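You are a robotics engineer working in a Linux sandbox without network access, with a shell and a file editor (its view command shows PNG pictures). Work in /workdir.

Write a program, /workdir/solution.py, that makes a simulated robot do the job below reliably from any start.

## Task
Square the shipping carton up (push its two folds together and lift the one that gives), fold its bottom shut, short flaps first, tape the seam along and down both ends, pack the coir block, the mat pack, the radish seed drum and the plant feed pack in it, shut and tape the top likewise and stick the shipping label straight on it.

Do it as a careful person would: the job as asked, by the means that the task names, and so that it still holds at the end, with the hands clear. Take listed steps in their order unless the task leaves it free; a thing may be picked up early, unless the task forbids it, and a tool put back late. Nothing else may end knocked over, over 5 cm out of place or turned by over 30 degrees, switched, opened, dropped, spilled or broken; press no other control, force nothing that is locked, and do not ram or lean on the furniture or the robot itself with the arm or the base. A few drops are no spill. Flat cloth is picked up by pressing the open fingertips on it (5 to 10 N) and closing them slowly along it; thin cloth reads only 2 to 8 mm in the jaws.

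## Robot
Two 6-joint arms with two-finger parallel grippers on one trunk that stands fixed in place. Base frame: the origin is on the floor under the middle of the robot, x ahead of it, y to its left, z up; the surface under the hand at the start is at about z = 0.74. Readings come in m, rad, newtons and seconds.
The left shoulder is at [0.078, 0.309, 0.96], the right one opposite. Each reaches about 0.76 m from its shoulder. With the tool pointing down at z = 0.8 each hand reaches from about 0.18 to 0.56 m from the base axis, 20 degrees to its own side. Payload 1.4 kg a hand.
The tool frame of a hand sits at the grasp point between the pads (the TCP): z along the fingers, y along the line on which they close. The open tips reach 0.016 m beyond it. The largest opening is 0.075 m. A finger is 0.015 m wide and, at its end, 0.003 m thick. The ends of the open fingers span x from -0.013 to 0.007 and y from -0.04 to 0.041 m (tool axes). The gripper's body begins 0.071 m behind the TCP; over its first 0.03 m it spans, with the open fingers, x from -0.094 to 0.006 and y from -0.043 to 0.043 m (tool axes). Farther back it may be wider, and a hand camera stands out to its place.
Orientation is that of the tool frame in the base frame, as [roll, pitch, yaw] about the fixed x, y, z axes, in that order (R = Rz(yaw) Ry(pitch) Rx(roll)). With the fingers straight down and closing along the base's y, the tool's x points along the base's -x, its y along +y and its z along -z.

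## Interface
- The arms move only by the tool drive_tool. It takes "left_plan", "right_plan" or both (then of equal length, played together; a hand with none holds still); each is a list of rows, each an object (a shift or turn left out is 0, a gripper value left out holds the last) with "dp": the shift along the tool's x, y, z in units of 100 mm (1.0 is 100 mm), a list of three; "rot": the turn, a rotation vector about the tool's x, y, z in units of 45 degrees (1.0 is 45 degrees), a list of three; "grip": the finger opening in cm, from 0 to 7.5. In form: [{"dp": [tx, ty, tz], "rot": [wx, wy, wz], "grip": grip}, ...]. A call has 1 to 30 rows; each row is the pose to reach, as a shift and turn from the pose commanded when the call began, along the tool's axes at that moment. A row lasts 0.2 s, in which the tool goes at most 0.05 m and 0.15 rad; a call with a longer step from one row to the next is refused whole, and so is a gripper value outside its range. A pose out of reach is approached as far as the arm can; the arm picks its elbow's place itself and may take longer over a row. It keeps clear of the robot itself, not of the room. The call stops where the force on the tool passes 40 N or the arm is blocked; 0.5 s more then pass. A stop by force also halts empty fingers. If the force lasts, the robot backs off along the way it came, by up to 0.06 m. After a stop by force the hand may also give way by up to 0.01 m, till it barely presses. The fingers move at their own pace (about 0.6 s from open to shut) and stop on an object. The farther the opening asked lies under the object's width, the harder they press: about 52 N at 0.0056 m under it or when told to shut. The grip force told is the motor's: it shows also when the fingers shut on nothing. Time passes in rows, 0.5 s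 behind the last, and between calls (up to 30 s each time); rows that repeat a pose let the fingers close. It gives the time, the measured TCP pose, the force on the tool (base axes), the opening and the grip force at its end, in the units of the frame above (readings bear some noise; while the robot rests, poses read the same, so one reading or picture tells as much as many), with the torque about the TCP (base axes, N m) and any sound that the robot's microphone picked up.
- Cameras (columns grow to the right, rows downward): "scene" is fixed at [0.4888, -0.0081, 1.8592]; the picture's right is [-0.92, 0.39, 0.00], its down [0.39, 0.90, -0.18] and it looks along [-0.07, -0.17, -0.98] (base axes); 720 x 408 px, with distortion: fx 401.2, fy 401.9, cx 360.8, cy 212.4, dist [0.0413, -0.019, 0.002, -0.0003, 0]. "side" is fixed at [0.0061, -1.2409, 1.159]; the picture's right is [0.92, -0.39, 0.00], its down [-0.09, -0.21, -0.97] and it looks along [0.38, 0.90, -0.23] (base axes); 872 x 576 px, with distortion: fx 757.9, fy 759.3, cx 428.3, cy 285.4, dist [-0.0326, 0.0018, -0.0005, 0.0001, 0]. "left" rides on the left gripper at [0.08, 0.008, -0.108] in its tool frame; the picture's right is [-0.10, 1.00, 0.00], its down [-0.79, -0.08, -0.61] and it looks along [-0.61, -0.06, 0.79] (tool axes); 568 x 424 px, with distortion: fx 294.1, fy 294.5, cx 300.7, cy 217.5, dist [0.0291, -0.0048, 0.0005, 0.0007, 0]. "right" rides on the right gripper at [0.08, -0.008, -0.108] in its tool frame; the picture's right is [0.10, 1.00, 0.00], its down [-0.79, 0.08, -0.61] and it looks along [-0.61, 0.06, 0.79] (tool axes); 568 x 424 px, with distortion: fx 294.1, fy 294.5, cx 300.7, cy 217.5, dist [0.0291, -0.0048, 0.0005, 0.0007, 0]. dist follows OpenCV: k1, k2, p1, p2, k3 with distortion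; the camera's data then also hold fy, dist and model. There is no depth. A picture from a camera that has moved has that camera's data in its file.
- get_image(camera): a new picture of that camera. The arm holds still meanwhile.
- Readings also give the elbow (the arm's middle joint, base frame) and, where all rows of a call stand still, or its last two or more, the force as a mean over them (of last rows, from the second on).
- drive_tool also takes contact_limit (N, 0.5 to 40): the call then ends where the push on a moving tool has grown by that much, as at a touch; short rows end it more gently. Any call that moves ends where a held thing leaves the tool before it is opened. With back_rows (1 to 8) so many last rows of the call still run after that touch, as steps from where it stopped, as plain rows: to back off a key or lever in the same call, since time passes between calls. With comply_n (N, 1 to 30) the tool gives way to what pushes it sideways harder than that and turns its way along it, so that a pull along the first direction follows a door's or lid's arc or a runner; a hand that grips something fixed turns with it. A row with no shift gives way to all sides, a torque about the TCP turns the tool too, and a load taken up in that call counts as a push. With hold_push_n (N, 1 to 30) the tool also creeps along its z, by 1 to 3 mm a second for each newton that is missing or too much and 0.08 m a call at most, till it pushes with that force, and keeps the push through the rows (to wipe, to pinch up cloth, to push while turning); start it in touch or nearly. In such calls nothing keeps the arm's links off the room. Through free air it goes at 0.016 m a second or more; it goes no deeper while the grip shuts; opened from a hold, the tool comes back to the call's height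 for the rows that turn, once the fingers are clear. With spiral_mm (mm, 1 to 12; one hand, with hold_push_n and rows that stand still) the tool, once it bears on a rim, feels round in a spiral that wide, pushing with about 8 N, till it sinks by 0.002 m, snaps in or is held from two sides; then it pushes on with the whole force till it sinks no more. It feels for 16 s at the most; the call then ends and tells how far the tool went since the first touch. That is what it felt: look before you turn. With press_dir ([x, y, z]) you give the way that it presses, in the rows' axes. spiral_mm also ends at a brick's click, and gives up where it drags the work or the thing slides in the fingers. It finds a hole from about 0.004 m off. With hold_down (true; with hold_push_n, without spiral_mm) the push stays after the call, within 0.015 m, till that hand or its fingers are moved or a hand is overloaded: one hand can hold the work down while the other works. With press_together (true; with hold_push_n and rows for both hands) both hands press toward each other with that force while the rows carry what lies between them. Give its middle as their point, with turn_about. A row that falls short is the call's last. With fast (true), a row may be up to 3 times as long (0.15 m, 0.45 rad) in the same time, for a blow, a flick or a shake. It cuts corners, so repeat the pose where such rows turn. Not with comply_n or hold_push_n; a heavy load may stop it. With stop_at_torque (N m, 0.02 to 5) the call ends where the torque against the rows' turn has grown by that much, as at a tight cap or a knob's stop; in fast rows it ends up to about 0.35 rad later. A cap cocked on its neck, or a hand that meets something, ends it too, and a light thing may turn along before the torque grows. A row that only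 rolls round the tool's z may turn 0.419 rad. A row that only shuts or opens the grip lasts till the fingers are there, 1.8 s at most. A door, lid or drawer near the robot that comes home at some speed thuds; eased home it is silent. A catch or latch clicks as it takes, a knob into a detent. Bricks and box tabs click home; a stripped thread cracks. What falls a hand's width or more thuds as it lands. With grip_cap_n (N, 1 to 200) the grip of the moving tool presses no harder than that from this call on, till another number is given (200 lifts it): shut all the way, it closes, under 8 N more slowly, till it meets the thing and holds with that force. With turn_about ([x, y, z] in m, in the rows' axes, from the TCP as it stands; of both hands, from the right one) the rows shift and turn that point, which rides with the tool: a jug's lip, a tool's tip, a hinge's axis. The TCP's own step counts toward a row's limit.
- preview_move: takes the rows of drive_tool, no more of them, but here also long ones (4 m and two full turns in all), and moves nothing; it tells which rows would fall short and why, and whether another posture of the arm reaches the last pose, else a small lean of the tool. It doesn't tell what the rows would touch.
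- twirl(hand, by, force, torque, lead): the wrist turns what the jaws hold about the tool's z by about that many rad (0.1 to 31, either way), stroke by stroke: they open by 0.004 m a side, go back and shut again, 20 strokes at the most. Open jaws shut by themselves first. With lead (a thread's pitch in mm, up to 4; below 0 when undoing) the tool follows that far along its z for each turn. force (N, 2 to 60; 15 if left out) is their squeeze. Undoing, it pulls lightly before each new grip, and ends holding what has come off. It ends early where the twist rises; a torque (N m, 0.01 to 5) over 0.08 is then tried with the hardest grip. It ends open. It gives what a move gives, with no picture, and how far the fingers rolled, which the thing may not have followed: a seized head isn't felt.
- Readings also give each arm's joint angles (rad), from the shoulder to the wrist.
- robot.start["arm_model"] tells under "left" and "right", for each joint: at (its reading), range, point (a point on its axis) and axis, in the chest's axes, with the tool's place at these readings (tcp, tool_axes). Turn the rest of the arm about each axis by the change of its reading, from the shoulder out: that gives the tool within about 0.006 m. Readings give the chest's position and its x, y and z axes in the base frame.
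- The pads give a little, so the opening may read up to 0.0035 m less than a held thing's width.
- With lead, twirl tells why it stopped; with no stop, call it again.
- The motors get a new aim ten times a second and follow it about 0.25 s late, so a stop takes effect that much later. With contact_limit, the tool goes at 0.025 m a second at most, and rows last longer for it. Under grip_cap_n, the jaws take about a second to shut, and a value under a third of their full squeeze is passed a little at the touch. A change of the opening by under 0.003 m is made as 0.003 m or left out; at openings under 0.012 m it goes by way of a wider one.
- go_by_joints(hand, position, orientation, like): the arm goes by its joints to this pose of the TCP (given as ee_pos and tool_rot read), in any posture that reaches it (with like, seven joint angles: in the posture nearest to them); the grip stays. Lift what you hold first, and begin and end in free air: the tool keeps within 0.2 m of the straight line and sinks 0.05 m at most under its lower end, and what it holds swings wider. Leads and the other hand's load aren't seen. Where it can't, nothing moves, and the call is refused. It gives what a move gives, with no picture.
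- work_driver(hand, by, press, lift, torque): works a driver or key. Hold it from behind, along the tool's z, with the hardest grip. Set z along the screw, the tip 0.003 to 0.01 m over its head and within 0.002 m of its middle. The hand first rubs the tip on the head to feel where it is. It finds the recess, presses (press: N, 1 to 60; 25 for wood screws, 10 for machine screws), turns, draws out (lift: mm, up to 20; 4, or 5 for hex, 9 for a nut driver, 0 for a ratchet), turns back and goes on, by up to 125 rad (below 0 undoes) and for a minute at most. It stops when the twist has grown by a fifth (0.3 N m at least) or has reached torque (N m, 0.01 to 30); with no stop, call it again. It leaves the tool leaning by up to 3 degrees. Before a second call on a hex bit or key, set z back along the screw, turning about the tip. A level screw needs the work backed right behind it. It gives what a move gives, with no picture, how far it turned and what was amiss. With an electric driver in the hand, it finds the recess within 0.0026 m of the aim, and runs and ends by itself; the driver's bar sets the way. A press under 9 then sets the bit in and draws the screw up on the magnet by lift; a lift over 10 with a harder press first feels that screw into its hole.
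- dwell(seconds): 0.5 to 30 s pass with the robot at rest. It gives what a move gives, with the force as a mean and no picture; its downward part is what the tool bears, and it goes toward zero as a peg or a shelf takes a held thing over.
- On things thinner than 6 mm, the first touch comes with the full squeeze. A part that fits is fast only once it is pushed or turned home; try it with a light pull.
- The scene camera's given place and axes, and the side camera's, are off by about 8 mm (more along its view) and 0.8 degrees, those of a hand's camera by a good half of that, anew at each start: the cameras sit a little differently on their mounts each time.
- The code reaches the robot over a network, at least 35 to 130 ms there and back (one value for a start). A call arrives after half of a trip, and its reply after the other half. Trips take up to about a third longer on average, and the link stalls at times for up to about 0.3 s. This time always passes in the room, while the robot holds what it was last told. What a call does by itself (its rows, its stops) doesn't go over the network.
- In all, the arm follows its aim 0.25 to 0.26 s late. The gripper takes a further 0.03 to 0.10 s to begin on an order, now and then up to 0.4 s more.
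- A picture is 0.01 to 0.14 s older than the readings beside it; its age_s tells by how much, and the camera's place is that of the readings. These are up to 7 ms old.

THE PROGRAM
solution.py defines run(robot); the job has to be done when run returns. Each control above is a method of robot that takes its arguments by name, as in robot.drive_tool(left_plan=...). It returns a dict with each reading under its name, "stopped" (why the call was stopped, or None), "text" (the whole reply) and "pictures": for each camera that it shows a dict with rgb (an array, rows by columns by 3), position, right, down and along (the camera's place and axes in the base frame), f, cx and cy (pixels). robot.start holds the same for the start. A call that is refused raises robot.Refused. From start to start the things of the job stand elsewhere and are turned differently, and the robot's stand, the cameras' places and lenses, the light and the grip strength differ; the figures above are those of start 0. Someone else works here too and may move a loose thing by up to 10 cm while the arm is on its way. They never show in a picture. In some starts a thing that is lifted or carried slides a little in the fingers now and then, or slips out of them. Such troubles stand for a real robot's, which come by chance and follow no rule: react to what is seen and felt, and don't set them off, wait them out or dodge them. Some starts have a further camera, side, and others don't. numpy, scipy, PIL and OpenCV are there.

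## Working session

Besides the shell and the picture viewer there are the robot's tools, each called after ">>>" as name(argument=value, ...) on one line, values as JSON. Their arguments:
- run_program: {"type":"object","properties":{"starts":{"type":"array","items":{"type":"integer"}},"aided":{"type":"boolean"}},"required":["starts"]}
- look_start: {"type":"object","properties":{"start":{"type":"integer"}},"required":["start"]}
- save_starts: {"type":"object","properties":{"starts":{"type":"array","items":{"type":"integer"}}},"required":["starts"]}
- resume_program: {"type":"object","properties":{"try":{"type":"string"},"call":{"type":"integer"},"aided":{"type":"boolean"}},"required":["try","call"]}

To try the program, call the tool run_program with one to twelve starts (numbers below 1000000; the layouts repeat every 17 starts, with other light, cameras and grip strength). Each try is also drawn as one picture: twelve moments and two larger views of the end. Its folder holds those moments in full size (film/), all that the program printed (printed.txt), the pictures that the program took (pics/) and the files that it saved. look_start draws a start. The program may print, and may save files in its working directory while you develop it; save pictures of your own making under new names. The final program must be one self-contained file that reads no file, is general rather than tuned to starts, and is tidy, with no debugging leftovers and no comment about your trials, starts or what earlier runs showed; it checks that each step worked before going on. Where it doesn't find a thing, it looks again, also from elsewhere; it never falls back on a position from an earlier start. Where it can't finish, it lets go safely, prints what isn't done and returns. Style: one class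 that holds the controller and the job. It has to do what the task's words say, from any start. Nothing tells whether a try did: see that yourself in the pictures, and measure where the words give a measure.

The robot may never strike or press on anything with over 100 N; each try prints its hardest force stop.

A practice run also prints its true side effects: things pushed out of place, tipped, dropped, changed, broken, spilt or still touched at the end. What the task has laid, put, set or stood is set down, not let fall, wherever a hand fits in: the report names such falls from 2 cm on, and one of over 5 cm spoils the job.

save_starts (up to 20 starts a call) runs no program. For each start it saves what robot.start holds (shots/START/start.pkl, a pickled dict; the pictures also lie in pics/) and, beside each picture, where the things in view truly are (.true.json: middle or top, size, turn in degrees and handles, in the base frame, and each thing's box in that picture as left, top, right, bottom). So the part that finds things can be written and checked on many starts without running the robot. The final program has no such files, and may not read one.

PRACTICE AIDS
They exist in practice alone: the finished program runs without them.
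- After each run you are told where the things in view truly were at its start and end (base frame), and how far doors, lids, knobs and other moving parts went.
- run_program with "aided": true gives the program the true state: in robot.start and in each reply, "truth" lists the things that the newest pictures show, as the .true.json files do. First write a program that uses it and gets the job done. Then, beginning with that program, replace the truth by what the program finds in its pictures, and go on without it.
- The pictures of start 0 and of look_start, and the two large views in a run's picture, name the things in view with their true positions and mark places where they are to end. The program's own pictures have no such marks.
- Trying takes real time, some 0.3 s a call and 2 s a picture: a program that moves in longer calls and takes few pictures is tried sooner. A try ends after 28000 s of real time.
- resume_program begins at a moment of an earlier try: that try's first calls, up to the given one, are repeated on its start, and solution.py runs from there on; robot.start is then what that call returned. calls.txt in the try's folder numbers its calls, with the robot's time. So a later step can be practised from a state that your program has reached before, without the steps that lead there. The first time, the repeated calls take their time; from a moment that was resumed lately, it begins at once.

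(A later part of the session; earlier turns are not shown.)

```bash
cd /workdir && cat src/30_control.py
```

```text
# ---------------------------------------------------------------- the robot and its job

class Packer:
    """The controller of both arms, and the job."""

    def __init__(self, robot):
        self.robot = robot
        self.reading = robot.start
        self.arms = {}
        for hand in SIDE:
            self.arms[hand] = Record(
                q=self.joints(hand), command=self.read_pose(hand), in_step=True, lag=FRICTION_LAG.copy(),
                slack=np.zeros(6), bias=np.zeros(6), error=np.zeros(13), grip=robot.start[hand + "_finger_gap"],
                push=ZERO, contact=TIP, weight=0.0, weight_at=ZERO, held=np.zeros((0, 4)))
        self.table_z = 0.74
        self.things = {}
        self.mounts = {camera: np.zeros(6) for camera in ("left", "right", "scene")}
        self.lenses = {}
        self.first_views = [self.view(camera, robot.start["pictures"][camera]) for camera in self.mounts]

    # ------------------------------------------------------------ readings

    def read_pose(self, hand):
        R = Rotation.from_euler("xyz", self.reading[hand + "_tool_rot"]).as_matrix()
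        return np.array(self.reading[hand + "_ee_pos"], float), R

    def joints(self, hand):
        return inverse(*self.read_pose(hand), hand)[0]

    def pose(self, hand):
        """Where the tool is."""
        return Way(*true_forward(self.joints(hand), hand, self.arms[hand].error))

    def aim(self, hand):
        """Where the tool was last told to be."""
        arm = self.arms[hand]
        return Way(*true_forward(arm.q, hand, arm.error), arm.grip, arm.push)

    def gap(self, hand):
        return self.reading[hand + "_finger_gap"]

    # ------------------------------------------------------------ motion

    def spring_offset(self, hand, q, push):
        """How far the soft joints must be driven past q to bear the load and give the push."""
        arm = self.arms[hand]
        torque = joint_torques(q, hand, arm.weight_at, arm.weight * Z) if arm.weight else 0
        return (torque + (joint_torques(q, hand, arm.contact, push) if np.any(push) else 0)) / STIFFNESS

    def move(self, speed=0.12, joints=False, hold=0, **ways):
        """Moves one or both hands through their ways, in straight lines or by the joints."""
        ways = {hand: way if isinstance(way, list) else [way] for hand, way in ways.items()}
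        legs = max(map(len, ways.values()))
        for hand, given in ways.items():
            ways[hand] = [self.aim(hand)]
            for way in given + given[-1:] * (legs - len(given)):
                ways[hand].append(way if way.grip is not None else way._replace(grip=ways[hand][-1].grip))

        def state(hand, at):
            leg, error = min(int(at), legs - 1), self.arms[hand].error
            (a, b), part = ways[hand][leg:leg + 2], at - leg
            if joints:
                q, room = true_inverse(b.p, b.R, hand, error)
                first = true_inverse(a.p, a.R, hand, error)[0] if leg else self.arms[hand].q
                q = first + part * (q - first)
            else:
                q, room = true_inverse(a.p + part * (b.p - a.p), a.R @ spin(part * unspin(a.R.T @ b.R)), hand, error)
            if room < -0.03:
                raise Trouble(f"the {hand} hand cannot reach that far")
            return q, a.grip + part * (b.grip - a.grip), a.push + part * (b.push - a.push)

        marks, spans = np.linspace(0, legs, 4 * legs + 1), 0.01
        for hand in ways:
            q = np.array([q + self.spring_offset(hand, q, push) / 2 for q, _, push in (state(hand, m) for m in marks)])
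            p, R = forward(q, hand)
            turns = np.maximum(norm(unspin(np.swapaxes(R[:-1], 1, 2) @ R[1:])), np.abs(np.diff(q, axis=0)).max(1) / 1.5)
            spans = np.maximum(spans, np.maximum(norm(np.diff(p, axis=0)) / speed, turns / min(0.62, 0.2 + 3 * speed)))
        times = np.r_[0, np.cumsum(spans)]
        pace = np.r_[0.6, np.ones(max(0, int(np.ceil(times[-1] / 0.2 - 1.6)))), 0.7, 0.3, np.zeros(hold)]
        steps = np.interp(np.cumsum(pace) / pace.sum() * times[-1], times, marks)
        self.play({hand: [state(hand, at) for at in steps] for hand in ways})

    def play(self, states, **options):
        """Drives through rows of (joint angles, grip, push), leading each joint by its friction."""
        paths = {hand: [] for hand in states}
        for row in zip(*states.values()):
            ends, cuts = {}, 1
            for hand, (q, grip, push) in zip(states, row):
                arm = self.arms[hand]
                arm.slack = np.clip(arm.slack + np.clip((q - arm.q) / (0.15 * DEG), -1.2, 1.2), -1, 1)
                arm.bias = arm.bias * np.exp(-np.abs(q - arm.q).max() / 0.3)
                lead = q + arm.slack * arm.lag + arm.bias + self.spring_offset(hand, q, push)
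                p, R = forward(np.clip(lead, Q_LOW + vec(0, 0, 0.3, 0, 0, 0) + 0.01, Q_HIGH - 0.01), hand)
                p0, R0 = (paths[hand] or [arm.command])[-1][:2]
                turn = unspin(R0.T @ R)
                ends[hand] = p0, R0, p - p0, turn, None if grip == arm.grip and not options else grip
                cuts = max(cuts, int(max(norm(p - p0) / 0.049, norm(turn) / 0.146)) + 1)
                arm.q, arm.grip, arm.push = q, grip, push
            for hand, (p, R, shift, turn, grip) in ends.items():
                paths[hand] += [(p + shift * k / cuts, R @ spin(turn * k / cuts), grip) for k in range(1, cuts + 1)]
        count = max(map(len, paths.values()))
        for chunk in np.array_split(np.arange(count), -(-count // 30)):
            self.send({hand: [path[k] for k in chunk] for hand, path in paths.items()}, options)

    def send(self, paths, options):
        plans = {}
        for hand, path in paths.items():
            p0, R0 = self.arms[hand].command
            plans[hand + "_plan"] = [
                {"dp": (R0.T @ (p - p0) * 10).tolist(), "rot": (unspin(R0.T @ R) / (45 * DEG)).tolist(),
                 **({} if grip is None else {"grip": float(np.clip(100 * grip, 0, 7.5))})} for p, R, grip in path]
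        self.reading = self.robot.drive_tool(**plans, **options)
        fault = self.reading["stopped"] or next((key for key in self.reading if "out of reach" in key), None)
        for hand, path in paths.items():
            arm = self.arms[hand]
            arm.command = path[-1][:2]
            if fault:
                arm.command, arm.q, arm.in_step = self.read_pose(hand), self.joints(hand), False
                arm.slack, arm.bias, arm.push = np.zeros(6), np.zeros(6), ZERO
        if fault:
            raise Trouble(f"a move was cut short: {fault}")

    def resync(self, hand):
        """After a stop, makes the robot's commanded pose a known one again. Needs free air."""
        arm = self.arms[hand]
        p, R = forward(arm.q, hand)
        try:
            self.reading = self.robot.go_by_joints(hand=hand, position=p.tolist(), like=np.insert(arm.q, 2, 0).tolist(),
                                                   orientation=Rotation.from_matrix(R).as_euler("xyz").tolist())
        except self.robot.Refused:
            return
        arm.command, arm.in_step = (p, R), not self.reading["stopped"]

    def settle(self, *hands):
        """Takes out what the joints of free hands still lag behind."""
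        for hand in hands:
            arm = self.arms[hand]
            miss = arm.q - self.joints(hand)
            way = np.sign(miss) * (np.abs(miss) > 0.12 * DEG)
            arm.bias = arm.bias + miss * (way * arm.slack > 0.9)
            arm.slack = np.where(way != 0, way, arm.slack)
        self.play({hand: [(self.arms[hand].q, self.arms[hand].grip, self.arms[hand].push)] * 2 for hand in hands})

    def shift(self, hand, by, speed=0.12, push=ZERO, grip=None):
        aim = self.aim(hand)
        self.move(speed, **{hand: Way(aim.p + by, aim.R, grip, push)})

    def set_grip(self, hand, opening, force=200):
        arm = self.arms[hand]
        self.play({hand: [(arm.q, opening, arm.push)]}, grip_cap_n=force)

    # ------------------------------------------------------------ planning

    def balls(self, hand, q=None, grip=None):
        """Balls that fill an arm and what it holds; those of the fingers and of the held thing come last."""
        arm = self.arms[hand]
        local = link_balls(hand, arm.grip if grip is None else grip)
        local[-1] = np.vstack([local[-1], arm.held])
        parts = []
        q = inverse(*true_forward(arm.q if q is None else q, hand, arm.error), hand)[0]
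        for (origin, R), part in zip(links(q, hand), local):
            centres = origin[..., None, :] + part[:, :3] @ np.swapaxes(R, -1, -2)
            parts.append(np.concatenate([centres, np.broadcast_to(part[:, 3:], centres[..., :1].shape)], -1))
        return np.concatenate(parts, -2)

    def clearance(self, hand, balls, touch=(), ignore=(), extra=()):
        """Gap to the surroundings. The fingers and what they hold may meet the things named in touch."""
        centres, radii = balls[..., :3], balls[..., 3]
        blunt = balls.shape[-2] - FINGER_BALLS - len(self.arms[hand].held)
        gaps = [(centres[..., 2] - radii - self.table_z)[..., :blunt if "table" in touch else None].min(-1) + 0.005]
        gaps += [(box_distance(centres[..., 5:, :], box) - radii[..., 5:]).min(-1) - 0.005 for box in ROBOT_BODY]
        solids = [(box, name in touch) for name, thing in self.things.items() if name not in ignore
                  for box in solid(thing)] + [(box, True) for box in extra]
        for box, touched in solids:
            some = slice(5, blunt if touched else None)
            gaps.append((box_distance(centres[..., some, :], box) - radii[..., some]).min(-1))
        if "arm" not in ignore:
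            gaps.append(ball_gap(balls, self.balls(OTHER[hand])) - 0.01)
        return np.min(gaps, 0)

    def rate(self, hand, p, R, grip=0.0, cost=0.0, touch=(), ignore=(), extra=None, ample=0.03):
        """Costs of candidate runs of tool poses (candidates by steps); extra holds further boxes for each step."""
        p, R = np.broadcast_to(p, R.shape[:-1]), R
        q, room = true_inverse(p, R, hand, self.arms[hand].error)
        room = room.min(1) - (np.abs(np.diff(q, axis=1)).max((1, 2), initial=0) > 1.5)
        cost = cost + 4 * np.maximum(1 - room / 0.3, 0) ** 2
        keep = np.flatnonzero(room > 0.03)
        if not len(keep):
            raise Trouble(f"no pose of the {hand} hand reaches there")
        keep = keep[np.argsort(cost[keep])[:600]]
        balls = self.balls(hand, q[keep], grip)
        if extra is None:
            gap = self.clearance(hand, balls, touch, ignore).min(1)
        else:
            gap = np.min([self.clearance(hand, balls[:, k], touch, ignore, more) for k, more in enumerate(extra)], 0)
        cost = cost[keep] + 6 * np.maximum(1 - gap / ample, 0) ** 2
        return [Record(index=keep[k], cost=cost[k], gap=gap[k], room=room[keep[k]], balls=balls[k],
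                       ways=[Way(*pose) for pose in zip(p[keep[k]], R[keep[k]])]) for k in np.argsort(cost)[:60]]

    @staticmethod
    def pair(left, right):
        """The best two of the rated runs for both hands at once."""
        best = (np.inf,)
        for a, b in sorted(product(left, right), key=lambda two: two[0].cost + two[1].cost):
            if a.cost + b.cost >= best[0]:
                break
            gap = ball_gap(a.balls[:, 5:], b.balls[:, 5:]).min()
            best = min(best, (a.cost + b.cost + 8 * max(1 - gap / 0.05, 0) ** 2, gap, a, b), key=lambda x: x[0])
        return Record(cost=best[0], gap=best[1], left=best[2], right=best[3])

    def route(self, hand, goal, grip):
        """Joint angles on a clear way to the goal."""
        start = self.arms[hand].q
        ends = self.clearance(hand, self.balls(hand, np.array([start, goal]), grip))

        def clear(a, b, want):
            q = np.linspace(a, b, 3 + int(np.abs(b - a).max(initial=0) / 0.1), axis=-2)
            need = np.minimum(*(gap - 0.004 + 0.04 * norm(q - end) for gap, end in zip(ends, (start, goal))))
            return (self.clearance(hand, self.balls(hand, q, grip)) > np.minimum(need, want)).all(-1)

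        def length(a, b):
            return norm((a - b) * vec(1, 1, 1, 0.7, 0.7, 0.7))

        random = np.random.default_rng(0)
        for want, spread in ((0.03, 0.3), (0.025, 0.6), (0.01, 0.5)):
            if clear(start, goal, want):
                return [goal]
            vias = start + random.uniform(-0.2, 1.2, (400, 1)).clip(0, 1) * (goal - start)
            vias = np.clip(vias + spread * random.normal(vec(0, -0.7, 0, 0, 0, 0), 0.8, (400, 6)), Q_LOW + 0.1, Q_HIGH - 0.1)
            p = forward(vias, hand)[0]
            vias = vias[(vias[:, 2] > 0.6) & (p[:, 0] > 0.05) & (p[:, 0] < 0.7) & (np.abs(p[:, 1]) < 0.68) & (p[:, 2] < 1.35)
                        & (norm(inverse(*forward(vias, hand), hand)[0] - vias) < 0.01)]
            vias = vias[self.clearance(hand, self.balls(hand, vias, grip)) > want]
            vias = vias[np.argsort(length(start, vias) + length(vias, goal))][:100]
            outs, ins = [], []
            for some in np.array_split(vias, 10) if len(vias) >= 10 else []:
                out, back = clear(start, some, want), clear(some, goal, want)
                if (out & back).any():
                    return [some[out & back][0], goal]
                outs, ins = outs + list(some[out]), ins + list(some[back])
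            for a, b in sorted(product(outs, ins), key=lambda v: length(start, v[0]) + length(*v) + length(v[1], goal))[:80]:
                if clear(a, b, want):
                    return [a, b, goal]
        raise Trouble(f"no clear way for the {hand} hand")

    def travel(self, **goals):
        """Brings one hand, or one after the other, through free air to a pose."""
        for hand, goal in goals.items():
            arm = self.arms[hand]
            q, room = true_inverse(goal.p, goal.R, hand, arm.error)
            if room < 0:
                raise Trouble(f"the {hand} hand cannot reach that far")
            if not arm.in_step:
                self.resync(hand)
            route = self.route(hand, q, max(self.gap(hand), goal.grip or 0))
            ways = [Way(*true_forward(via, hand, arm.error)) for via in route[:-1]] + [goal]
            self.move(0.21, joints=True, **{hand: ways})

    def stow(self, *hands, outward=75):
        """Folds arms away to their sides."""
        for hand in hands:
            q = vec(-outward * DEG, -0.35, 2.0, 0.9, np.pi / 2, 0)
            self.travel(**{hand: Way(*true_forward(q, hand, self.arms[hand].error))})
```

```bash
cd /workdir && cat src/60_carton.py src/70_tape.py dev.py j3.py
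```

```text
    # ------------------------------------------------------------ squaring and turning the carton

    def square_up(self):
        """Pushes the two folds together, lifts the one that gives, and bends the creases far enough to stay square."""
        carton = self.things["carton"]
        u, yaw = carton.R[:, 0], heading(carton.R[:, 0])
        fold = vec(*carton.p[:2], self.table_z + CARD) - (LENGTH + WIDTH * cos(carton.angle)) / 2 * u

        def corner(angle):
            return fold + (LENGTH + WIDTH * cos(angle)) * u + WIDTH * sin(angle) * Z

        def stop(angle, push=ZERO, off=ZERO):
            return by_tip(fold - 0.003 * u + off, leaning(yaw, 30 + angle / 8, yaw + 90), 0.0, push)

        def astride(angle, push=ZERO, off=ZERO):
            """One finger lies on the back wall, the other pushes the corner."""
            tilt = np.interp(angle, (10, 45, 110, 150), (10, 25, 28, 15))
            R, drop = leaning(yaw, -tilt, yaw + 90) @ rot(Y, -min(angle / 3, 15)), 0.06 * sin(tilt)
            beyond = max(-drop * sin(tilt) / cos(tilt), (CARD - (drop - CARD) * cos(angle)) / sin(angle))
            point = corner(angle) + (beyond - 0.03 * cos(tilt)) * u + (CARD - drop / 2) * Z - TIP_RADIUS * R[:, 2]
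            return by_tip(point + off, R, 0.06, push)

        def beside(angle, push=ZERO, off=ZERO):
            R = leaning(yaw, 3, yaw + 90) @ rot(Y, -min(angle / 3, 15))
            return by_tip(corner(angle) + (0.003 + angle / 15000) * u - 0.003 * Z + off, R, 0.0, push)

        def bend(hold, angles, down=0.0):
            forces = [max(4, 0 if down else 190 / angle) * unit(fold - corner(angle)) for angle in angles]
            self.move(0.05, left=[stop(angle, -(f @ u) * u - 3 * Z) for angle, f in zip(angles, forces)],
                      right=[hold(angle, f - down * angle / 100 * Z) for angle, f in zip(angles, forces)])

        self.travel(left=stop(2, off=0.05 * Z - 0.015 * u), right=beside(2, off=0.05 * Z + 0.015 * u))
        self.move(0.05, left=[stop(2, -Z, -0.015 * u), stop(2, 3 * u - 2 * Z)], right=[beside(1, -Z, 0.015 * u), beside(1, -3 * u - Z)])
        force = 26
        self.move(0.04, left=stop(2, force * u - 3 * Z), right=beside(2, -force * u))
        self.move(0.02, right=beside(11, -force * u))
        bend(beside, (20, 30, 45, 60, 75, 85))
        self.move(0.1, left=stop(2, -2 * Z), right=[beside(angle, off=off * u) for angle, off in ((75, 0), (60, 0), (45, 0), (30, 0.005), (25, 0.03))])
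        self.move(0.1, right=[beside(25, off=0.03 * u + 0.06 * Z), astride(40, off=0.03 * (u + Z))], hold=2)
        self.move(0.06, right=[astride(28, off=0.018 * u), astride(20, off=0.01 * u)])
        bend(astride, (30, 45, 60, 75, 90, 100), 4)
        self.shift("left", 0.17 * Z - 0.12 * u)
        self.move(0.05, hold=2, right=[astride(angle, -u - 5 * Z) for angle in (112, 124, 136)])
        self.move(0.06, right=[astride(angle, off=off * (u + Z)) for angle, off in ((130, 0), (110, 0.003), (95, 0.006), (85, 0.012), (80, 0.04))])
        self.things["carton"] = changed(carton, angle=85, p=(fold + corner(85)) / 2)

    def carry_carton(self, end, spot, yaw):
        """Takes the carton by a long flap of one end and stands it at a spot with that end up."""
        carton, plans = self.things["carton"], []
        opening, plates = end * carton.R[:, 1], carton_plates(carton)
        points = np.vstack([corners(plate) for plate in plates.values()])
        axis, tip = unit(np.cross(opening, Z)), np.arccos(min(opening[2], 1)) / DEG
        for wall, turn in product(("front", "back"), wrap(yaw - heading(carton.R[:, 0]) + vec(0, 180))):
            if carton.R[2] @ plates[wall].centre < -0.03:
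                continue
            stages = []
            for raised, part, lift, sag in ((0, 0, 0, tip / 7), (0.3, 0.1, 0.01, 5 + tip / 13), (0.65, 0.3, 0.015, 8),
                                            (0.8, 0.6, 0.015, 5), (0.9, 1, 0.008, 5), (1, 1, -0.002, 0)):
                R = rot(Z, part * turn) @ rot(axis, raised * tip) @ carton.R
                p = vec(*carton.p[:2] + part * (spot - carton.p[:2]), self.table_z + lift - (points @ R[2]).min())
                stages.append(changed(carton, p=p, R=R, flaps={**carton.flaps, (wall, end): -sag}))
            flaps = [placed([carton_plates(stage)[wall, end]], stage.p, stage.R)[0] for stage in stages]
            slant, flip = (a[:, None] for a in grid(range(-60, 61, 10), (0, 180)))
            R = np.array([flap.axes for flap in flaps]) @ rot(Z, slant) @ rot(X, 90 * end) @ rot(Z, flip)
            p = np.array([flap.centre + end * (FLAP / 2 - 0.015) * flap.axes[:, 1] for flap in flaps])
            for hand in SIDE:
                try:
                    plans.append((self.rate(hand, p, R, 0.04, (slant[:, 0] / 50) ** 2 + abs(turn) / 180,
                                            ignore=("carton", "arm"))[0], hand, stages))
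                except Trouble:
                    continue
        best, hand, stages = min(plans, key=lambda plan: plan[0].cost)
        first = best.ways[0]
        self.stow(OTHER[hand])
        self.travel(**{hand: Way(first.p + 0.05 * opening, first.R, 0.04)})
        self.move(0.06, **{hand: first})
        self.set_grip(hand, 0)
        self.move(0.1, **{hand: best.ways[1:]})
        self.set_grip(hand, 0.04)
        self.shift(hand, 0.045 * Z)
        self.things["carton"] = stages[-1]

    # ------------------------------------------------------------ folding

    def lid(self):
        """The upper face of the standing carton: its middle, and axes along the seam (away), to its left and up."""
        carton = self.things["carton"]
        yaw = WORK_YAW + wrap(heading(carton.R[:, 0]) - WORK_YAW, 180)
        p, R = carton.p + (HEIGHT + CARD) / 2 * Z, rot(Z, yaw)
        return Record(p=p, R=R, yaw=yaw, end=1 if carton.R[2, 1] > 0 else -1, at=lambda *local: p + R @ vec(*local))

    def wall_toward(self, way):
        carton = self.things["carton"]
        return max(WALLS, key=lambda wall: way @ carton.R @ carton_plates(carton)[wall].axes[:, 2])

    def with_flap(self, wall, angle):
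        carton = self.things["carton"]
        return changed(carton, flaps={**carton.flaps, (wall, self.lid().end): angle})

    def on_flap(self, wall, angle, radius=0.055, off=0.0):
        """Where a fingertip is that touches a flap folded by angle, and the way that it pushes."""
        carton, end = self.with_flap(wall, angle), self.lid().end
        flap = placed([carton_plates(carton)[wall, end]], carton.p, carton.R)[0]
        return flap.centre + flap.axes @ vec(0, end * (radius - FLAP / 2), 0.006 + off), -flap.axes[:, 2]

    def fold_pair(self, walls, deepest, force, way_at):
        """Both hands lead opposite flaps round their creases in step, pushing as hard as the card needs."""
        angle = 0
        for _ in range(14):
            target = min(angle + (22 if angle else 12), deepest)
            ways = {hand: way_at(hand, target) for hand in SIDE}
            pushes = {hand: force * min(target / 25, 1) * self.on_flap(wall, (angle + 2 * target) / 3, 0)[1] for hand, wall in walls.items()}
            self.move(0.05, **{hand: ways[hand]._replace(push=pushes[hand]) for hand in SIDE})
            reached = []
            for hand, wall in walls.items():
                hinge, inward = self.on_flap(wall, 0, 0, -0.006)
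                arm = self.on_flap(wall, target)[0] + self.pose(hand).p - ways[hand].p - hinge
                reached.append(np.arctan2(arm @ inward, arm[2]) / DEG + 6)
            angle = max(1, np.mean(reached))
            log('   fold', round(target), np.round(reached), force)
            force = np.clip(force + np.clip((target - angle) / 10, -1, 1.5), 2, 16)
            if angle > deepest - 5:
                self.pic('side')
                return force
        raise Trouble("the flaps do not fold")

    def fold_short_flaps(self, deepest):
        """Folds the short flaps well past level, since the card springs back by half. Each lies between open jaws."""
        walls = {hand: self.wall_toward(side * Y) for hand, side in SIDE.items()}

        def way_at(hand, angle, off=0.0, up=0.0):
            inward = heading(self.on_flap(walls[hand], 0)[1])
            R = leaning(inward, 12, inward + 90 * SIDE[hand]) @ rot(Y, -5)
            return by_tip(self.on_flap(walls[hand], angle, off=off - 0.003)[0] + up * Z - 0.018 * SIDE[hand] * R[:, 1], R, 0.034)

        self.travel(**{hand: way_at(hand, 0, 0.015, 0.045) for hand in SIDE})
        self.move(0.06, **{hand: way_at(hand, 0, 0.015) for hand in SIDE})
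        self.fold_pair(walls, deepest, 4.5, way_at)
        self.robot.dwell(seconds=15)
        self.move(0.08, **{hand: [way_at(hand, 90), way_at(hand, 45, up=0.06)] for hand in SIDE})
        for wall in walls.values():
            self.things["carton"] = changed(self.with_flap(wall, deepest / 2), angle=88)
        assert self.find_carton().flaps[wall, self.lid().end] > 45

    def fold_long_flaps(self):
        """Both hands fold a long flap each; the left one then spreads its fingers and holds both down."""
        lid = self.lid()
        walls = {hand: self.wall_toward(side * lid.R[:, 1]) for hand, side in SIDE.items()}

        def way_at(hand, angle, off=0.0, grip=0.0, sway=None):
            tip = self.on_flap(walls[hand], angle, off=off)[0] - SIDE[hand] * 0.03 * (angle / 90) ** 2 * lid.R[:, 0]
            R = leaning(85, 48, 85) if hand == "right" else rot(X, angle / 6 - 35 if sway is None else sway) @ leaning(0, 30, 0)
            return by_tip(tip - grip / 2 * lid.R @ R[:, 1], lid.R @ R, grip)

        self.travel(**{hand: way_at(hand, 0, 0.025) for hand in SIDE})
        force = self.fold_pair(walls, 90, 6.5, way_at)
        self.move(0.04, left=way_at("left", 90, grip=0.04)._replace(push=-force * Z), hold=4)
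        hold = way_at("left", 90, grip=0.04, sway=0)._replace(push=-22 * Z)
        self.move(0.04, left=hold)
        log(ball_gap(self.balls('left'), self.balls('right'))); self.pic('side')
        self.move(0.06, right=[way_at("right", 90), way_at("right", 80, 0.06)])
        for wall in walls.values():
            self.things["carton"] = self.with_flap(wall, 90)

    # ------------------------------------------------------------ taping

    def take_gun(self, grasp):
        gun, arm = self.things["gun"], self.arms["right"]
        way = Way(gun.p + gun.R @ grasp.p, gun.R @ grasp.R, 0.06)
        self.travel(right=way._replace(p=way.p + 0.07 * Z))
        self.move(0.06, right=way)
        self.settle("right")
        self.set_grip("right", 0)
        del self.things["gun"]
        arm.held = np.c_[(GUN_BALLS[:, :3] - grasp.p) @ grasp.R, GUN_BALLS[:, 3]]
        arm.weight, arm.weight_at, arm.contact = 3.5, (vec(0.11, 0.015, 0) - grasp.p) @ grasp.R, (ROLLER - grasp.p) @ grasp.R
        self.shift("right", 0.07 * Z, 0.08)

    def lay_gun(self, gun, grasp):
        arm, way = self.arms["right"], Way(gun.p + gun.R @ grasp.p, gun.R @ grasp.R)
        self.travel(right=way._replace(p=way.p + 0.07 * Z))
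        self.move(0.05, right=way)
        arm.held, arm.weight, arm.contact = np.zeros((0, 4)), 0.0, TIP
        self.move(right=way._replace(push=-2 * Z))
        self.set_grip("right", 0.06)
        self.things["gun"] = gun
        self.shift("right", 0.07 * Z)

    def parking_place(self):
        """A place for the gun where the hand can take it from either side."""
        gun = self.things["gun"]
        yaw, dx, dy = grid(range(0, 360, 10), *[np.linspace(-0.15, 0.15, 11)] * 2)
        R = rot(Z, yaw)
        p = gun.p + 0.1 * (gun.R - R)[..., 0] + np.c_[dx, dy, 0 * dx]
        poses = [(p + R @ grasp.p + up * Z, R @ grasp.R) for grasp in (PLAIN_GRASP, WORKING_GRASP) for up in (0, 0.07)]
        rooms = np.min([true_inverse(*pose, "right", self.arms["right"].error)[1] for pose in poses], 0)
        q = true_inverse(*poses[2], "right", self.arms["right"].error)[0]
        k = np.argmax(np.minimum(rooms, 0.3) - np.hypot(dx, dy) - 0.2 * (q[:, 5] < 0))
        return changed(gun, p=p[k], R=R[k])

    def gun_at(self, along, up, lean, push=(0, 0), across=0.0):
        """The hand's pose that has the roller's axis at a place by the seam and the handle leaning ahead."""
        lid = self.lid()
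        R = lid.R @ rot(Y, -lean) @ np.column_stack([-Z, X, -Y])
        return Way(lid.at(along, across, up) - R @ (ROLLER - WORKING_GRASP.p), R @ WORKING_GRASP.R, None, lid.R @ vec(push[0], 0, push[1]))


# ======== DEV ========
import pickle, time, traceback, zlib
LOG = None
def log(*a):
    global LOG
    if LOG is None: LOG = open('log.txt', 'w')
    print(*[np.round(x, 3).tolist() if isinstance(x, (np.ndarray, float)) else x for x in a], file=LOG, flush=True)
class Spy:
    def __init__(s, robot): s.r = robot; s.n = 0; s.T = {}; s.start = robot.start; s.Refused = robot.Refused; s.rec = []; s.now = {}; s.take(robot.start); s.fake = type(robot).__name__ == 'Fake'
    def take(s, r):
        s.now = {t['name'].replace('shipping carton ', ''): t for t in r.get('truth') or []}; s.T.update(s.now)
    def __getattr__(s, k):
        def f(**kw):
            s.n += 1; r = getattr(s.r, k)(**kw); s.take(r); return r
        return f
class Dev(Packer):
    def send(s, paths, options):
        try: super().send(paths, options)
        except Trouble: s.tell(paths); raise
    def play(s, states, **o):
        super().play(states, **o); s.tell(states)
    def tell(s, paths):
            l = s.reading; o = ''
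            for h in paths:
                a, b = s.pose(h), s.aim(h); i = lambda v: ','.join(str(int(round(x))) for x in v)
                o += f" {h[0].upper()} {i(a.p * 1000)} e{i((a.p - b.p) * 1000)} r{norm(unspin(a.R @ b.R.T)) / DEG:.0f} F{i(l[h + '_ft_force'])} g{1000 * s.gap(h):.0f}"
                A = s.arms[h]; s.robot.rec.append((s.robot.n, h, A.q, s.joints(h), A.slack, A.bias, A.lag.copy(), A.weight, A.push))
            log(f" {s.robot.n} {l['clock']:.0f}s{o}")
            for k, v in l.items():
                if not (k.startswith(('left_', 'right_', 'chest')) or k in ('text', 'clock', 'pictures', 'truth', 'arm_model') or 'joints allow' in k or v is None): log('    !', k, ':', v)
            s.box()
    def box(s):
        T = s.robot.T; f = lambda k: '%d' % T[k]['now'] if k in T else '.'
        o = ' '.join(e[0] + ':' + ','.join(f(f'{w} {e} flap') for w in ('left', 'right', 'front', 'back')) for e in ('bottom', 'top')) + ' w' + f('left wall' if 'left wall' in T else 'right wall')
        b = T.get('shipping carton')
        if b: o += f" {b['centre']} y{b['yaw']:.0f} t{b['tilt']}"
        if T and o != getattr(s, '_o', None): log('      box', o)
        s._o = o
    def look(s, camera):
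        v = super().look(camera); s.keep(v); return v
    def keep(s, v):
        if not s.robot.fake: open(f'view{s.robot.n:04d}_{v.camera}.pk', 'wb').write(zlib.compress(pickle.dumps((v, s.state())), 1))
    def pic(s, *cs):
        for c in cs:
            try: s.robot.get_image(camera=c)
            except s.robot.Refused: pass
        s.box()
    def state(s): return {k: v for k, v in vars(s).items() if k not in ('robot', 'first_views', 'reading')} | {'reading': {k: v for k, v in s.reading.items() if k.startswith(('left_', 'right_', 'clock'))}}
    def mark(s, name):
        log('==', name, s.robot.n); open(f'mark_{name}.pk', 'wb').write(zlib.compress(pickle.dumps((s.robot.n, name, s.state(), s.robot.T))))
    def truth(s, *only):
        T = s.robot.T
        for n, k in [('green tape gun', 'gun'), ('label feeder', 'feeder'), ('leaflet', 'leaflet')] + [(g, g) for g in GOODS]:
            if n not in T or only and k not in only: continue
            t = T[n]; R = rot(Z, t['yaw'] + 90 * (k in ('feeder', 'leaflet'))); p = vec(*t['centre'][:2], t['foot_top_z'][0])
            s.things[k] = Record(kind=k, p=vec(*t['handles'][0]) if k == 'gun' else p - R @ vec(0.0965 * (k == 'leaflet'), 0, 0), R=R)
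    def true_flat(s):
        t = s.robot.T['shipping carton']; R = rot(Z, t['yaw']); s.table_z = t['foot_top_z'][0]
        return Record(kind='carton', angle=2, flaps={}, R=R, p=vec(*t['centre'][:2], s.table_z + 0.006) + 0.075 * R[:, 0])
    def true_carton(s):
        """least-squares carton pose from the parts that truth lists"""
        T = {}
        for cam in ('side', 'scene'):
            try: s.look(cam) if cam == 'scene' else s.robot.get_image(camera=cam); T |= s.robot.now
            except s.robot.Refused: pass
        s.robot.now = T; s.box(); old = s.things['carton']; w = T.get('left wall') or T.get('right wall')
        c = changed(old, angle=w['now'] if w else 180 - T['back wall']['now'] if 'back wall' in T else old.angle, flaps=dict(old.flaps)); names = {w: w + ' wall' for w in WALLS} | {'front': 'shipping carton'}
        for w, (e, n) in product(WALLS, ((-1, 'bottom'), (1, 'top'))):
            names[w, e] = f'{w} {n} flap'
            if names[w, e] in T: c.flaps[w, e] = T[names[w, e]]['now']
        P = carton_plates(c); L = [(P[k].centre, T[n]['centre']) for k, n in names.items() if n in T]; f = T['shipping carton']
        L += [(P['front'].centre + vec(0, -.045, .0765), T[k]['top']) for k in ('inside',) if k in T] + [(P['front'].centre + .03 * X, f['centre'] + .03 * rot(Z, f['yaw'])[:, 0])] * (len(L) < 4)
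        a, b = map(np.array, zip(*L)); c.R = Rotation.align_vectors(b - b.mean(0), a - a.mean(0))[0].as_matrix(); c.p = b.mean(0) - c.R @ a.mean(0)
        log('   carton', c.p, 'yaw %.1f' % heading(c.R[:, 0]), 'up', c.R[2], 'moved', c.p - old.p, 'fit %d %.4f' % (len(L), np.abs(a @ c.R.T + c.p - b).max()))
        return c
    def fold_pair(s, walls, deepest, force, way_at):
        if not s.robot.fake: return super().fold_pair(walls, deepest, force, way_at)
        for a in np.linspace(0, deepest, 5): s.move(**{h: way_at(h, a) for h in SIDE}); log(ball_gap(s.balls('left'), s.balls('right')), *[s.clearance(h, s.balls(h), ignore=('carton', 'arm'), extra=solid(s.with_flap(walls[h], a))) for h in SIDE])
        return force
    def find_carton(s):
        if not s.robot.fake: s.things['carton'] = s.true_carton()
        return s.things['carton']
    def rate(s, hand, *a, **k):
        r = super().rate(hand, *a, **k); log(f'   rate {hand} #{r[0].index} cost {r[0].cost:.1f} gap {r[0].gap:.3f} room {r[0].room:.2f}'); return r
    def pair(s, left, right):
        r = Packer.pair(left, right); log(f'   pair cost {r.cost:.1f} gap {r.gap:.3f}', *[f'{x.gap:.3f}/{x.room:.2f}' for x in (r.left, r.right)]); return r
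    def aided_start(s):
        s.truth(); s.stow('left', 'right'); V = [s.look('scene')]; s.truth(); s.things['carton'] = s.true_flat()
        for h in SIDE:
            for w in s.survey_poses(h, 12): s.travel(**{h: w}); V.append(s.look(h)); s.truth()
            s.stow(h)
        if not s.robot.fake: log('cal', s.calibrate(V, 1e-5)); del s._dbg
    def steps(s, *named):
        names = [n for n, f in named]
        for n, f in named[names.index(s.begin) + 1 if s.begin in names else 0:]: f(); s.mark(n)
def run(robot):
    t0 = time.time(); spy = Spy(robot)
    if 'STATE' in globals():
        s = Dev.__new__(Dev); spy.n, s.begin, st, T = pickle.loads(zlib.decompress(STATE)); st.pop('begin', 0); vars(s).update(st); s.robot = spy; spy.T = T | ({} if spy.fake else spy.T)
        if spy.fake:
            for h in SIDE: robot.setp(h, *s.arms[h].command); robot.st[h + '_finger_gap'] = s.gap(h)
    else:
        s = Dev(spy); s.begin = None
        for v in s.first_views: s.keep(v)
    try: job(s)
    except Exception as e:
        if spy.fake: raise
        log('EXC', repr(e), [f.name + ':%d' % f.lineno for f in traceback.extract_tb(e.__traceback__)]); s.pic('side', 'scene')
    finally:
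        pickle.dump(spy.rec, open('rec.pkl', 'wb')); log('real', round(time.time() - t0), 'cpu', round(time.process_time()))
def job(s):
    F=s.find_carton
    def park():
        s.stow('left'); g=s.parking_place(); log('park',g.p,heading(g.R[:,0])); s.take_gun(PLAIN_GRASP); s.lay_gun(g,PLAIN_GRASP); s.pic('scene')
        if not s.robot.fake: s.truth('gun'); log(s.things['gun'].p,heading(s.things['gun'].R[:,0]))
    def gun():
        s.take_gun(WORKING_GRASP); s.travel(right=s.gun_at(.15,0,-5)); s.pic('side')
    s.steps(('cal',s.aided_start),('sq',lambda:(s.square_up(),F())),('park',park),('t1',lambda:(s.carry_carton(-1,vec(.42,-.02),-90),F())),
      ('short',lambda:(s.fold_short_flaps(135),F())),('t2',lambda:(s.carry_carton(-1,WORK_SPOT,WORK_YAW),F())),('long',lambda:(s.fold_long_flaps(),F())),('gun',gun))
```

```bash
cd /workdir && cat src/20_vision.py src/40_look.py; cat dry.py off.py
```

```text
# ---------------------------------------------------------------- pictures

def project(view, points):
    """Pixels of points; those behind the camera or far outside its field land outside the picture."""
    local = (points - view.p) @ view.R
    x, y = np.moveaxis(np.clip(local[..., :2] / np.maximum(local[..., 2:], 1e-3), -1.6, 1.6), -1, 0)
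    (k1, k2, p1, p2, k3), r2 = view.dist, x * x + y * y
    near = np.minimum(r2, 2.0)
    gain = 1 + near * (k1 + near * (k2 + near * k3))
    bent = np.stack([x * gain + 2 * p1 * x * y + p2 * (r2 + 2 * x * x),
                     y * gain + 2 * p2 * x * y + p1 * (r2 + 2 * y * y)], -1)
    return bent * np.diag(view.K)[:2] + view.K[:2, 2]


def rays(view, pixels):
    flat = cv2.undistortPoints(np.asarray(pixels, float).reshape(-1, 1, 2), view.K, view.dist).reshape(-1, 2)
    return np.c_[flat, np.ones(len(flat))] @ view.R.T


def on_level(view, pixels, z):
    along = rays(view, pixels)
    return view.p + along * ((z - view.p[2]) / np.minimum(along[:, 2:], -0.02))


def sample(image, pixels):
    """Values of an image at any array of pixels; zero outside it."""
    flat = np.asarray(pixels, np.float32).reshape(-1, 2)
    rows = np.pad(flat, ((0, 256 - len(flat) % 256), (0, 0))).reshape(-1, 256, 2)
    values = cv2.remap(image, rows, None, cv2.INTER_LINEAR).reshape((-1,) + image.shape[2:])
    return values[:len(flat)].reshape(np.shape(pixels)[:-1] + image.shape[2:])


def gripper_outline(grip):
    """Corners of the convex parts of a gripper that its own camera sees, in the tool's axes."""
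    parts = [vec(*product((0.008, -0.06), (-0.05, 0.05), (-0.069, -0.125)))]
    for s in (-1, 1):
        a, b, c = s * grip / 2, s * (grip / 2 + 0.003), s * (grip / 2 + 0.027)
        parts.append(vec((0.006, a, 0.017), (0.006, b, 0.017), (-0.012, a, 0.017),
                         *product((0.008, -0.094), (a, c), (-0.062, -0.072))))
    return parts


def tints(rgb):
    """Log brightness, redness and blueness."""
    red, green, blue = np.moveaxis(np.log(rgb.astype(np.float32) + 8), -1, 0)
    return np.stack([green, red - green, blue - green], -1)


def corners(box):
    return box.centre + (vec(*product((-1, 1), repeat=3)) * box.half) @ box.axes.T


def behind(eye, points, boxes, shrink=0.0004):
    """Which points the boxes hide from an eye."""
    hidden = np.zeros(points.shape[:-1], bool)
    for box in boxes:
        start, along = (eye - box.centre) @ box.axes, (points - eye) @ box.axes + 1e-9
        a, b = (shrink - box.half - start) / along, (box.half - shrink - start) / along
        hidden |= np.minimum(a, b).max(-1) < np.minimum(np.maximum(a, b).min(-1), 1)
    return hidden


def outline(view, boxes, spacing=0.008):
    """Points on the silhouette of boxes: the box, the place in it (from -1 to 1) and the outward way in the picture."""
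    which, local, along, outward = [], [], [], []
    for k, box in enumerate(boxes):
        eye = (view.p - box.centre) @ box.axes / box.half
        for axis, s, t in product(range(3), (-1, 1), (-1, 1)):
            a, b, count = s * EYE[axis - 1], t * EYE[axis - 2], int(2 * box.half[axis] / spacing)
            if (eye @ a > 1) != (eye @ b > 1):
                local += [a + b + EYE[axis] * ((2 * n + 1) / count - 1) for n in range(count)]
                which, along = which + [k] * count, along + [box.axes[:, axis]] * count
                outward += [box.axes @ (a + b)] * count
    which, local = np.array(which), np.array(local)
    points = spots(boxes, which, local)
    away = unit(np.cross(points - view.p, along))
    away *= np.sign((away * outward).sum(1))[:, None]
    pixels = project(view, points)
    normal = unit(project(view, points + 1e-4 * np.array(along)) - pixels)[:, ::-1] * (1, -1)
    normal *= np.sign((normal * (project(view, points + 1e-4 * away) - pixels)).sum(1))[:, None]
    free = ~behind(view.p, 2 * (points + 0.0008 * away) - view.p, boxes)
    return which[free], local[free], normal[free]


def spots(boxes, which, local):
    centre, half, axes = (np.array(part)[which] for part in zip(*boxes))
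    return centre + apply(axes, local * half)


def find_steps(view, image, pixels, normal, reach):
    """How far along each normal the image falls most steeply, and by how much."""
    width = 1 + reach / 12
    offsets = np.arange(-int(reach + 3 * width), int(reach + 3 * width) + 0.1, 0.5)
    line = pixels[:, None] + offsets[:, None] * normal[:, None]
    fall = -gaussian_filter1d(sample(image, line), 2 * width, order=1) * 5 * width
    valid = minimum_filter1d(sample(view.open, line), int(8 * width))
    best = np.clip((fall * valid * np.exp(-0.5 * (offsets / reach) ** 2)).argmax(1), 1, len(offsets) - 2)
    a, b, c = (fall[np.arange(len(best)), best + k] for k in (-1, 0, 1))
    peak = valid[np.arange(len(best)), best] * (np.abs(offsets[best]) <= reach)
    return offsets[best] + np.clip((a - c) / np.minimum(a - 2 * b + c, -1e-6) / 4, -1, 1), b * peak


def improve(misses, x, spread, scale, trust=1.0):
    """One robust least-squares step on x, whose parts are known to lie within about spread of zero."""
    miss = misses(x)
    slope = np.column_stack([(misses(x + 1e-3 * step) - miss) / 1e-3 for step in np.diag(spread)])
    step = np.zeros(len(x))
    for _ in range(4):
        weighted = slope.T * trust / (scale ** 2 + (miss + slope @ step) ** 2)
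        step = -np.linalg.solve(weighted @ slope + np.eye(len(x)), weighted @ miss + x / spread)
    return x + step * spread

    # ------------------------------------------------------------ looking

    def look(self, camera):
        if camera in SIDE:
            self.reading = self.robot.dwell(seconds=0.5)
        return self.view(camera, self.robot.get_image(camera=camera)["pictures"][camera])

    def view(self, camera, picture):
        """A picture with its camera's data and a mask of the pixels that the robot does not hide."""
        view = Record(camera=camera, rgb=np.ascontiguousarray(picture["rgb"], np.uint8),
                      K=vec((picture["f"], 0, picture["cx"]), (0, picture.get("fy", picture["f"]), picture["cy"]), Z),
                      dist=np.array(picture.get("dist", np.zeros(5)), float), p=np.array(picture["position"], float),
                      R=spin(unspin(np.column_stack([picture["right"], picture["down"], picture["along"]]))))
        view.given = view.p, view.R
        if camera in SIDE:
            if camera not in self.lenses:
                p, R = self.read_pose(camera)
                self.lenses[camera] = changed(view, rgb=view.rgb[..., 0] * 0, p=R.T @ (view.p - p), R=R.T @ view.R)
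            R = view.R @ self.lenses[camera].R.T
            view.q = inverse(view.p - R @ self.lenses[camera].p, R, camera)[0]
        self.locate(view)
        hidden = np.zeros(view.rgb.shape[:2], np.uint8)
        if camera in SIDE:
            p, R = true_forward(view.q, camera, self.arms[camera].error)
            for part in gripper_outline(self.gap(camera)):
                cv2.fillConvexPoly(hidden, cv2.convexHull(project(view, p + part @ R.T).astype(np.int32)), 1)
            hidden = cv2.dilate(hidden, np.ones((15, 15) if self.mounts[camera].any() else (35, 35), np.uint8))
        for hand in set(SIDE) - {camera}:
            balls = self.balls(hand, self.joints(hand), self.gap(hand))
            for pixel, depth, radius in zip(project(view, balls[:, :3]), (balls[:, :3] - view.p) @ view.R[:, 2], balls[:, 3]):
                if depth > 0.06:
                    cv2.circle(hidden, pixel.astype(int).tolist(), int(view.K[0, 0] * (radius + 0.01) / depth), 1, -1)
        view.open = np.pad(1 - hidden[3:-3, 3:-3], 3)
        return view

    def locate(self, view, error=None, mount=None):
        """Sets a view's camera where the calibration says that it is."""
        mount = self.mounts[view.camera] if mount is None else mount
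        p, R = view.given
        if view.camera in SIDE:
            lens = self.lenses[view.camera]
            p, R = true_forward(view.q, view.camera, self.arms[view.camera].error if error is None else error)
            p, R = p + R @ lens.p, R @ lens.R
        view.p, view.R = p + R @ mount[:3], R @ spin(mount[3:])
        return view

    def survey_poses(self, hand, count):
        """Varied postures from which a hand's camera sees the flat carton; the first shows the most of it."""
        carton, lens, random = self.things["carton"], self.lenses[hand], np.random.default_rng(1)
        yaw, tilt, roll, distance, along, across = random.uniform((-180, 0, -180, 0.17, -0.1, -0.06),
                                                                  (180, 50, 180, 0.42, 0.1, 0.06), (6000, 6)).T
        sight = rot(Z, yaw) @ rot(Y, -tilt) @ DOWN @ rot(Z, roll)
        R = sight @ rot(Y, 22)
        p = carton.p + np.c_[along, across] @ carton.R.T[:2] - distance[:, None] * sight[..., 2] - R @ lens.p
        q, room = true_inverse(p, R, hand, self.arms[hand].error)
        rim = vec(*[(a, b, 0) for a in (-0.18, 0.18) for b in (-0.1, 0, 0.1)],
                  *[(a, b, 0) for b in (-0.125, 0.125) for a in (-0.14, 0, 0.14)]) @ carton.R.T + carton.p
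        column, row = np.moveaxis(project(lens, (rim - p[:, None]) @ R) - lens.K[:2, 2], -1, 0)
        seen = (np.abs(column + 15) < 250) & (row > -190) & (row < np.minimum(np.abs(column + 15) * 1.5 - 80, 90))
        keep = np.flatnonzero((room > 0.15) & (seen.reshape(-1, 4, 3).any(2).sum(1) >= 3))[:700]
        keep = keep[self.clearance(hand, self.balls(hand, q[keep], 0)) > 0.055]
        if len(keep) < count:
            raise Trouble("the carton cannot be looked at")
        chosen = [keep[np.argmax(seen[keep].sum(1) - tilt[keep] / 30 - np.abs(q[keep, 5]))]]
        apart = norm((q[:, None][keep] - q[keep]) * vec(2, 2, 2, 1.2, 1.2, 0.8))
        while len(chosen) < count:
            chosen.append(keep[apart[np.searchsorted(keep, chosen)].min(0).argmax()])
        tour = [chosen.pop(0)]
        while chosen:
            chosen.sort(key=lambda k: np.abs(q[k] - q[tour[-1]]).max())
            tour.append(chosen.pop(0))
        return [Way(p[k], R[k], 0.0) for k in tour]

    def calibrate(self, views, loose=0.03):
        """Fits the errors of arms and cameras, the table's height and the flat carton's place to its outline."""
        carton, table_z = self.things["carton"], self.table_z
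        plates = list(carton_plates(carton).values())
        arm_spread = np.r_[vec(1, 1, 1, 4, 2, 2) * DEG, [0.005] * 3, [0.6 * DEG] * 3, 0.08]
        usual = vec(0, 0.5, 1.8, 0.84, 1.57, 0)
        mount_spread = np.r_[[0.004] * 3, [0.4 * DEG] * 3]
        spread = np.r_[arm_spread, arm_spread, mount_spread, mount_spread, 2 * mount_spread, [loose] * 3, 3 * loose]

        def adopt(x):
            for hand, error in zip(SIDE, x[:26].reshape(2, 13).copy()):
                error[6:9] += forward(usual, hand)[0] - true_forward(usual, hand, error * (np.arange(13) // 3 != 2))[0]
                self.arms[hand].error = error
            self.mounts = dict(zip(self.mounts, x[26:44].reshape(3, 6)))
            self.table_z = table_z + x[46]
            self.things["carton"] = changed(carton, p=carton.p + x[44:47], R=spin(x[47] * Z) @ carton.R)
            for view in views:
                self.locate(view)
            return self.things["carton"]

        def misses(x):
            now = adopt(x)
            return np.concatenate([((project(view, now.p + points @ now.R.T) - found) * normal).sum(1)
                                   for view, points, found, normal in matches])

        warmth = [np.clip(tints(view.rgb) @ np.float32((0, 1, -1)), -0.05, 0.65) for view in views]
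        x = np.zeros(len(spread))
        for reach in (80, 60, 40, 25, 12, 6, 4, 3):
            now, matches = adopt(x), []
            boxes = placed(plates, now.p, now.R)
            for view, image in zip(views, warmth):
                which, local, normal = outline(view, boxes)
                pixels = project(view, spots(boxes, which, local))
                offset, fall = find_steps(view, image, pixels, normal, reach if view.camera in SIDE else min(reach, 10))
                good = fall > 0.2
                matches.append((view, spots(plates, which, local)[good], (pixels + offset[:, None] * normal)[good], normal[good]))
            x = improve(misses, x, spread, reach / 4, 0.15)
        self._dbg = matches, misses(x)
        return np.mean(np.abs(misses(x)) < 1.5)
#!/usr/bin/env python3
"""dry.py [start] : runs solution.py on a purely kinematic stand-in"""
import sys,os,runpy,pickle,json,glob
exec(open('/workdir/src/00_geometry.py').read())
class Fake:
    class Refused(Exception): pass
    def __init__(s,n):
        s.start=pickle.load(open(f'/workdir/shots/{n}/start.pkl','rb'))
        s.start['truth']=sum([json.load(open(f))['things'] for f in glob.glob(f'/workdir/shots/{n}/pics/*.true.json')],[])
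        s.st=dict(s.start); s.calls=0
    def setp(s,h,p,R):
        s.st[h+'_ee_pos']=list(p); s.st[h+'_tool_rot']=list(Rotation.from_matrix(R).as_euler('xyz'))
    def drive_tool(s,left_plan=None,right_plan=None,**kw):
        s.calls+=1
        for h,pl in (('left',left_plan),('right',right_plan)):
            if not pl: continue
            p=np.array(s.st[h+'_ee_pos']); R=Rotation.from_euler('xyz',s.st[h+'_tool_rot']).as_matrix(); a=np.zeros(3); B=np.eye(3)
            for r in pl:
                a1=np.array(r.get('dp',[0,0,0]))/10; B1=spin(np.array(r.get('rot',[0,0,0]))*np.pi/4)
                if np.linalg.norm(a1-a)>0.05 or np.linalg.norm(unspin(B.T@B1))>0.15: raise s.Refused('step')
                a,B=a1,B1
                if 'grip' in r: s.st[h+'_finger_gap']=r['grip']/100
            s.setp(h,p+R@a,R@B)
        s.st['clock']=round(s.st['clock']+0.5+0.2*len(left_plan or right_plan),1)
        return dict(s.st)
    def go_by_joints(s,hand,position,orientation,like=None):
        s.setp(hand,np.array(position),Rotation.from_euler('xyz',orientation).as_matrix()); return dict(s.st)
    def dwell(s,seconds): return dict(s.st)
    def get_image(s,camera): return {'pictures':s.start['pictures'],'stopped':None,'truth':s.start['truth']}
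os.makedirs('/tmp/dry',exist_ok=True); os.chdir('/tmp/dry')
for n in sys.argv[1].split(','):
    f=Fake(int(n)); runpy.run_path('/workdir/solution.py')['run'](f); print('dry ok',n,f.calls,f.st['clock'],open('log.txt').read().split('\n')[-2])
"""offline helpers: from off import *"""
import glob,os,json,sys
os.chdir('/workdir')
exec(compile(''.join(open(f).read() for f in sorted(glob.glob('src/[0-8]*.py')))+open('dev.py').read(),'/workdir/lib.py','exec'))
os.system('rm -f v/a.png; cat src/[0-8]*.py dev.py > lib.py')
np.set_printoptions(precision=3,suppress=True,linewidth=200)
def log(*a): print(*[np.round(x,3).tolist() if isinstance(x,(np.ndarray,float)) else x for x in a])
def load(f):
    v,st=pickle.loads(zlib.decompress(open(f,'rb').read())); s=Packer.__new__(Packer); vars(s).update(st)
    for a in s.arms.values(): a.error=np.r_[a.error,0][:13]
    return s,v
def views(d,cam=''): return sorted(glob.glob(f'runs/{d}/view*{cam}.pk'))
def shot(n):
    return Packer(Record(start=pickle.load(open(f'shots/{n}/start.pkl','rb'))))
def truth(n): return {t['name']:t for f in glob.glob(f'shots/{n}/pics/*.true.json') for t in json.load(open(f))['things']}
def mont(ims,cols,w,out='v/a.png'):
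    ims=[cv2.resize(i,(w,int(i.shape[0]*w/i.shape[1])),interpolation=cv2.INTER_AREA if w<i.shape[1] else cv2.INTER_CUBIC) for i in ims]; h=max(i.shape[0] for i in ims)
    ims=[np.pad(i,((0,h-i.shape[0]),(0,0),(0,0))) for i in ims]; ims+=[ims[0]*0]*(-len(ims)%cols)
    cv2.imwrite(out,np.vstack([np.hstack(ims[i:i+cols]) for i in range(0,len(ims),cols)])[...,::-1])
def masked(v):
    im=v.rgb.copy(); cv2.drawContours(im,cv2.findContours(v.open,cv2.RETR_LIST,cv2.CHAIN_APPROX_NONE)[0],-1,(0,255,255),1); return im
def dots(im,P,col=(255,0,0),r=1):
    for p in np.reshape(P,(-1,2)): cv2.circle(im,np.round(p*16).astype(int).tolist(),int(r*16),col,-1,cv2.LINE_AA,4)
    return im
def text(im,t): cv2.putText(im,str(t),(4,22),0,0.7,(255,255,0),2); return im
```

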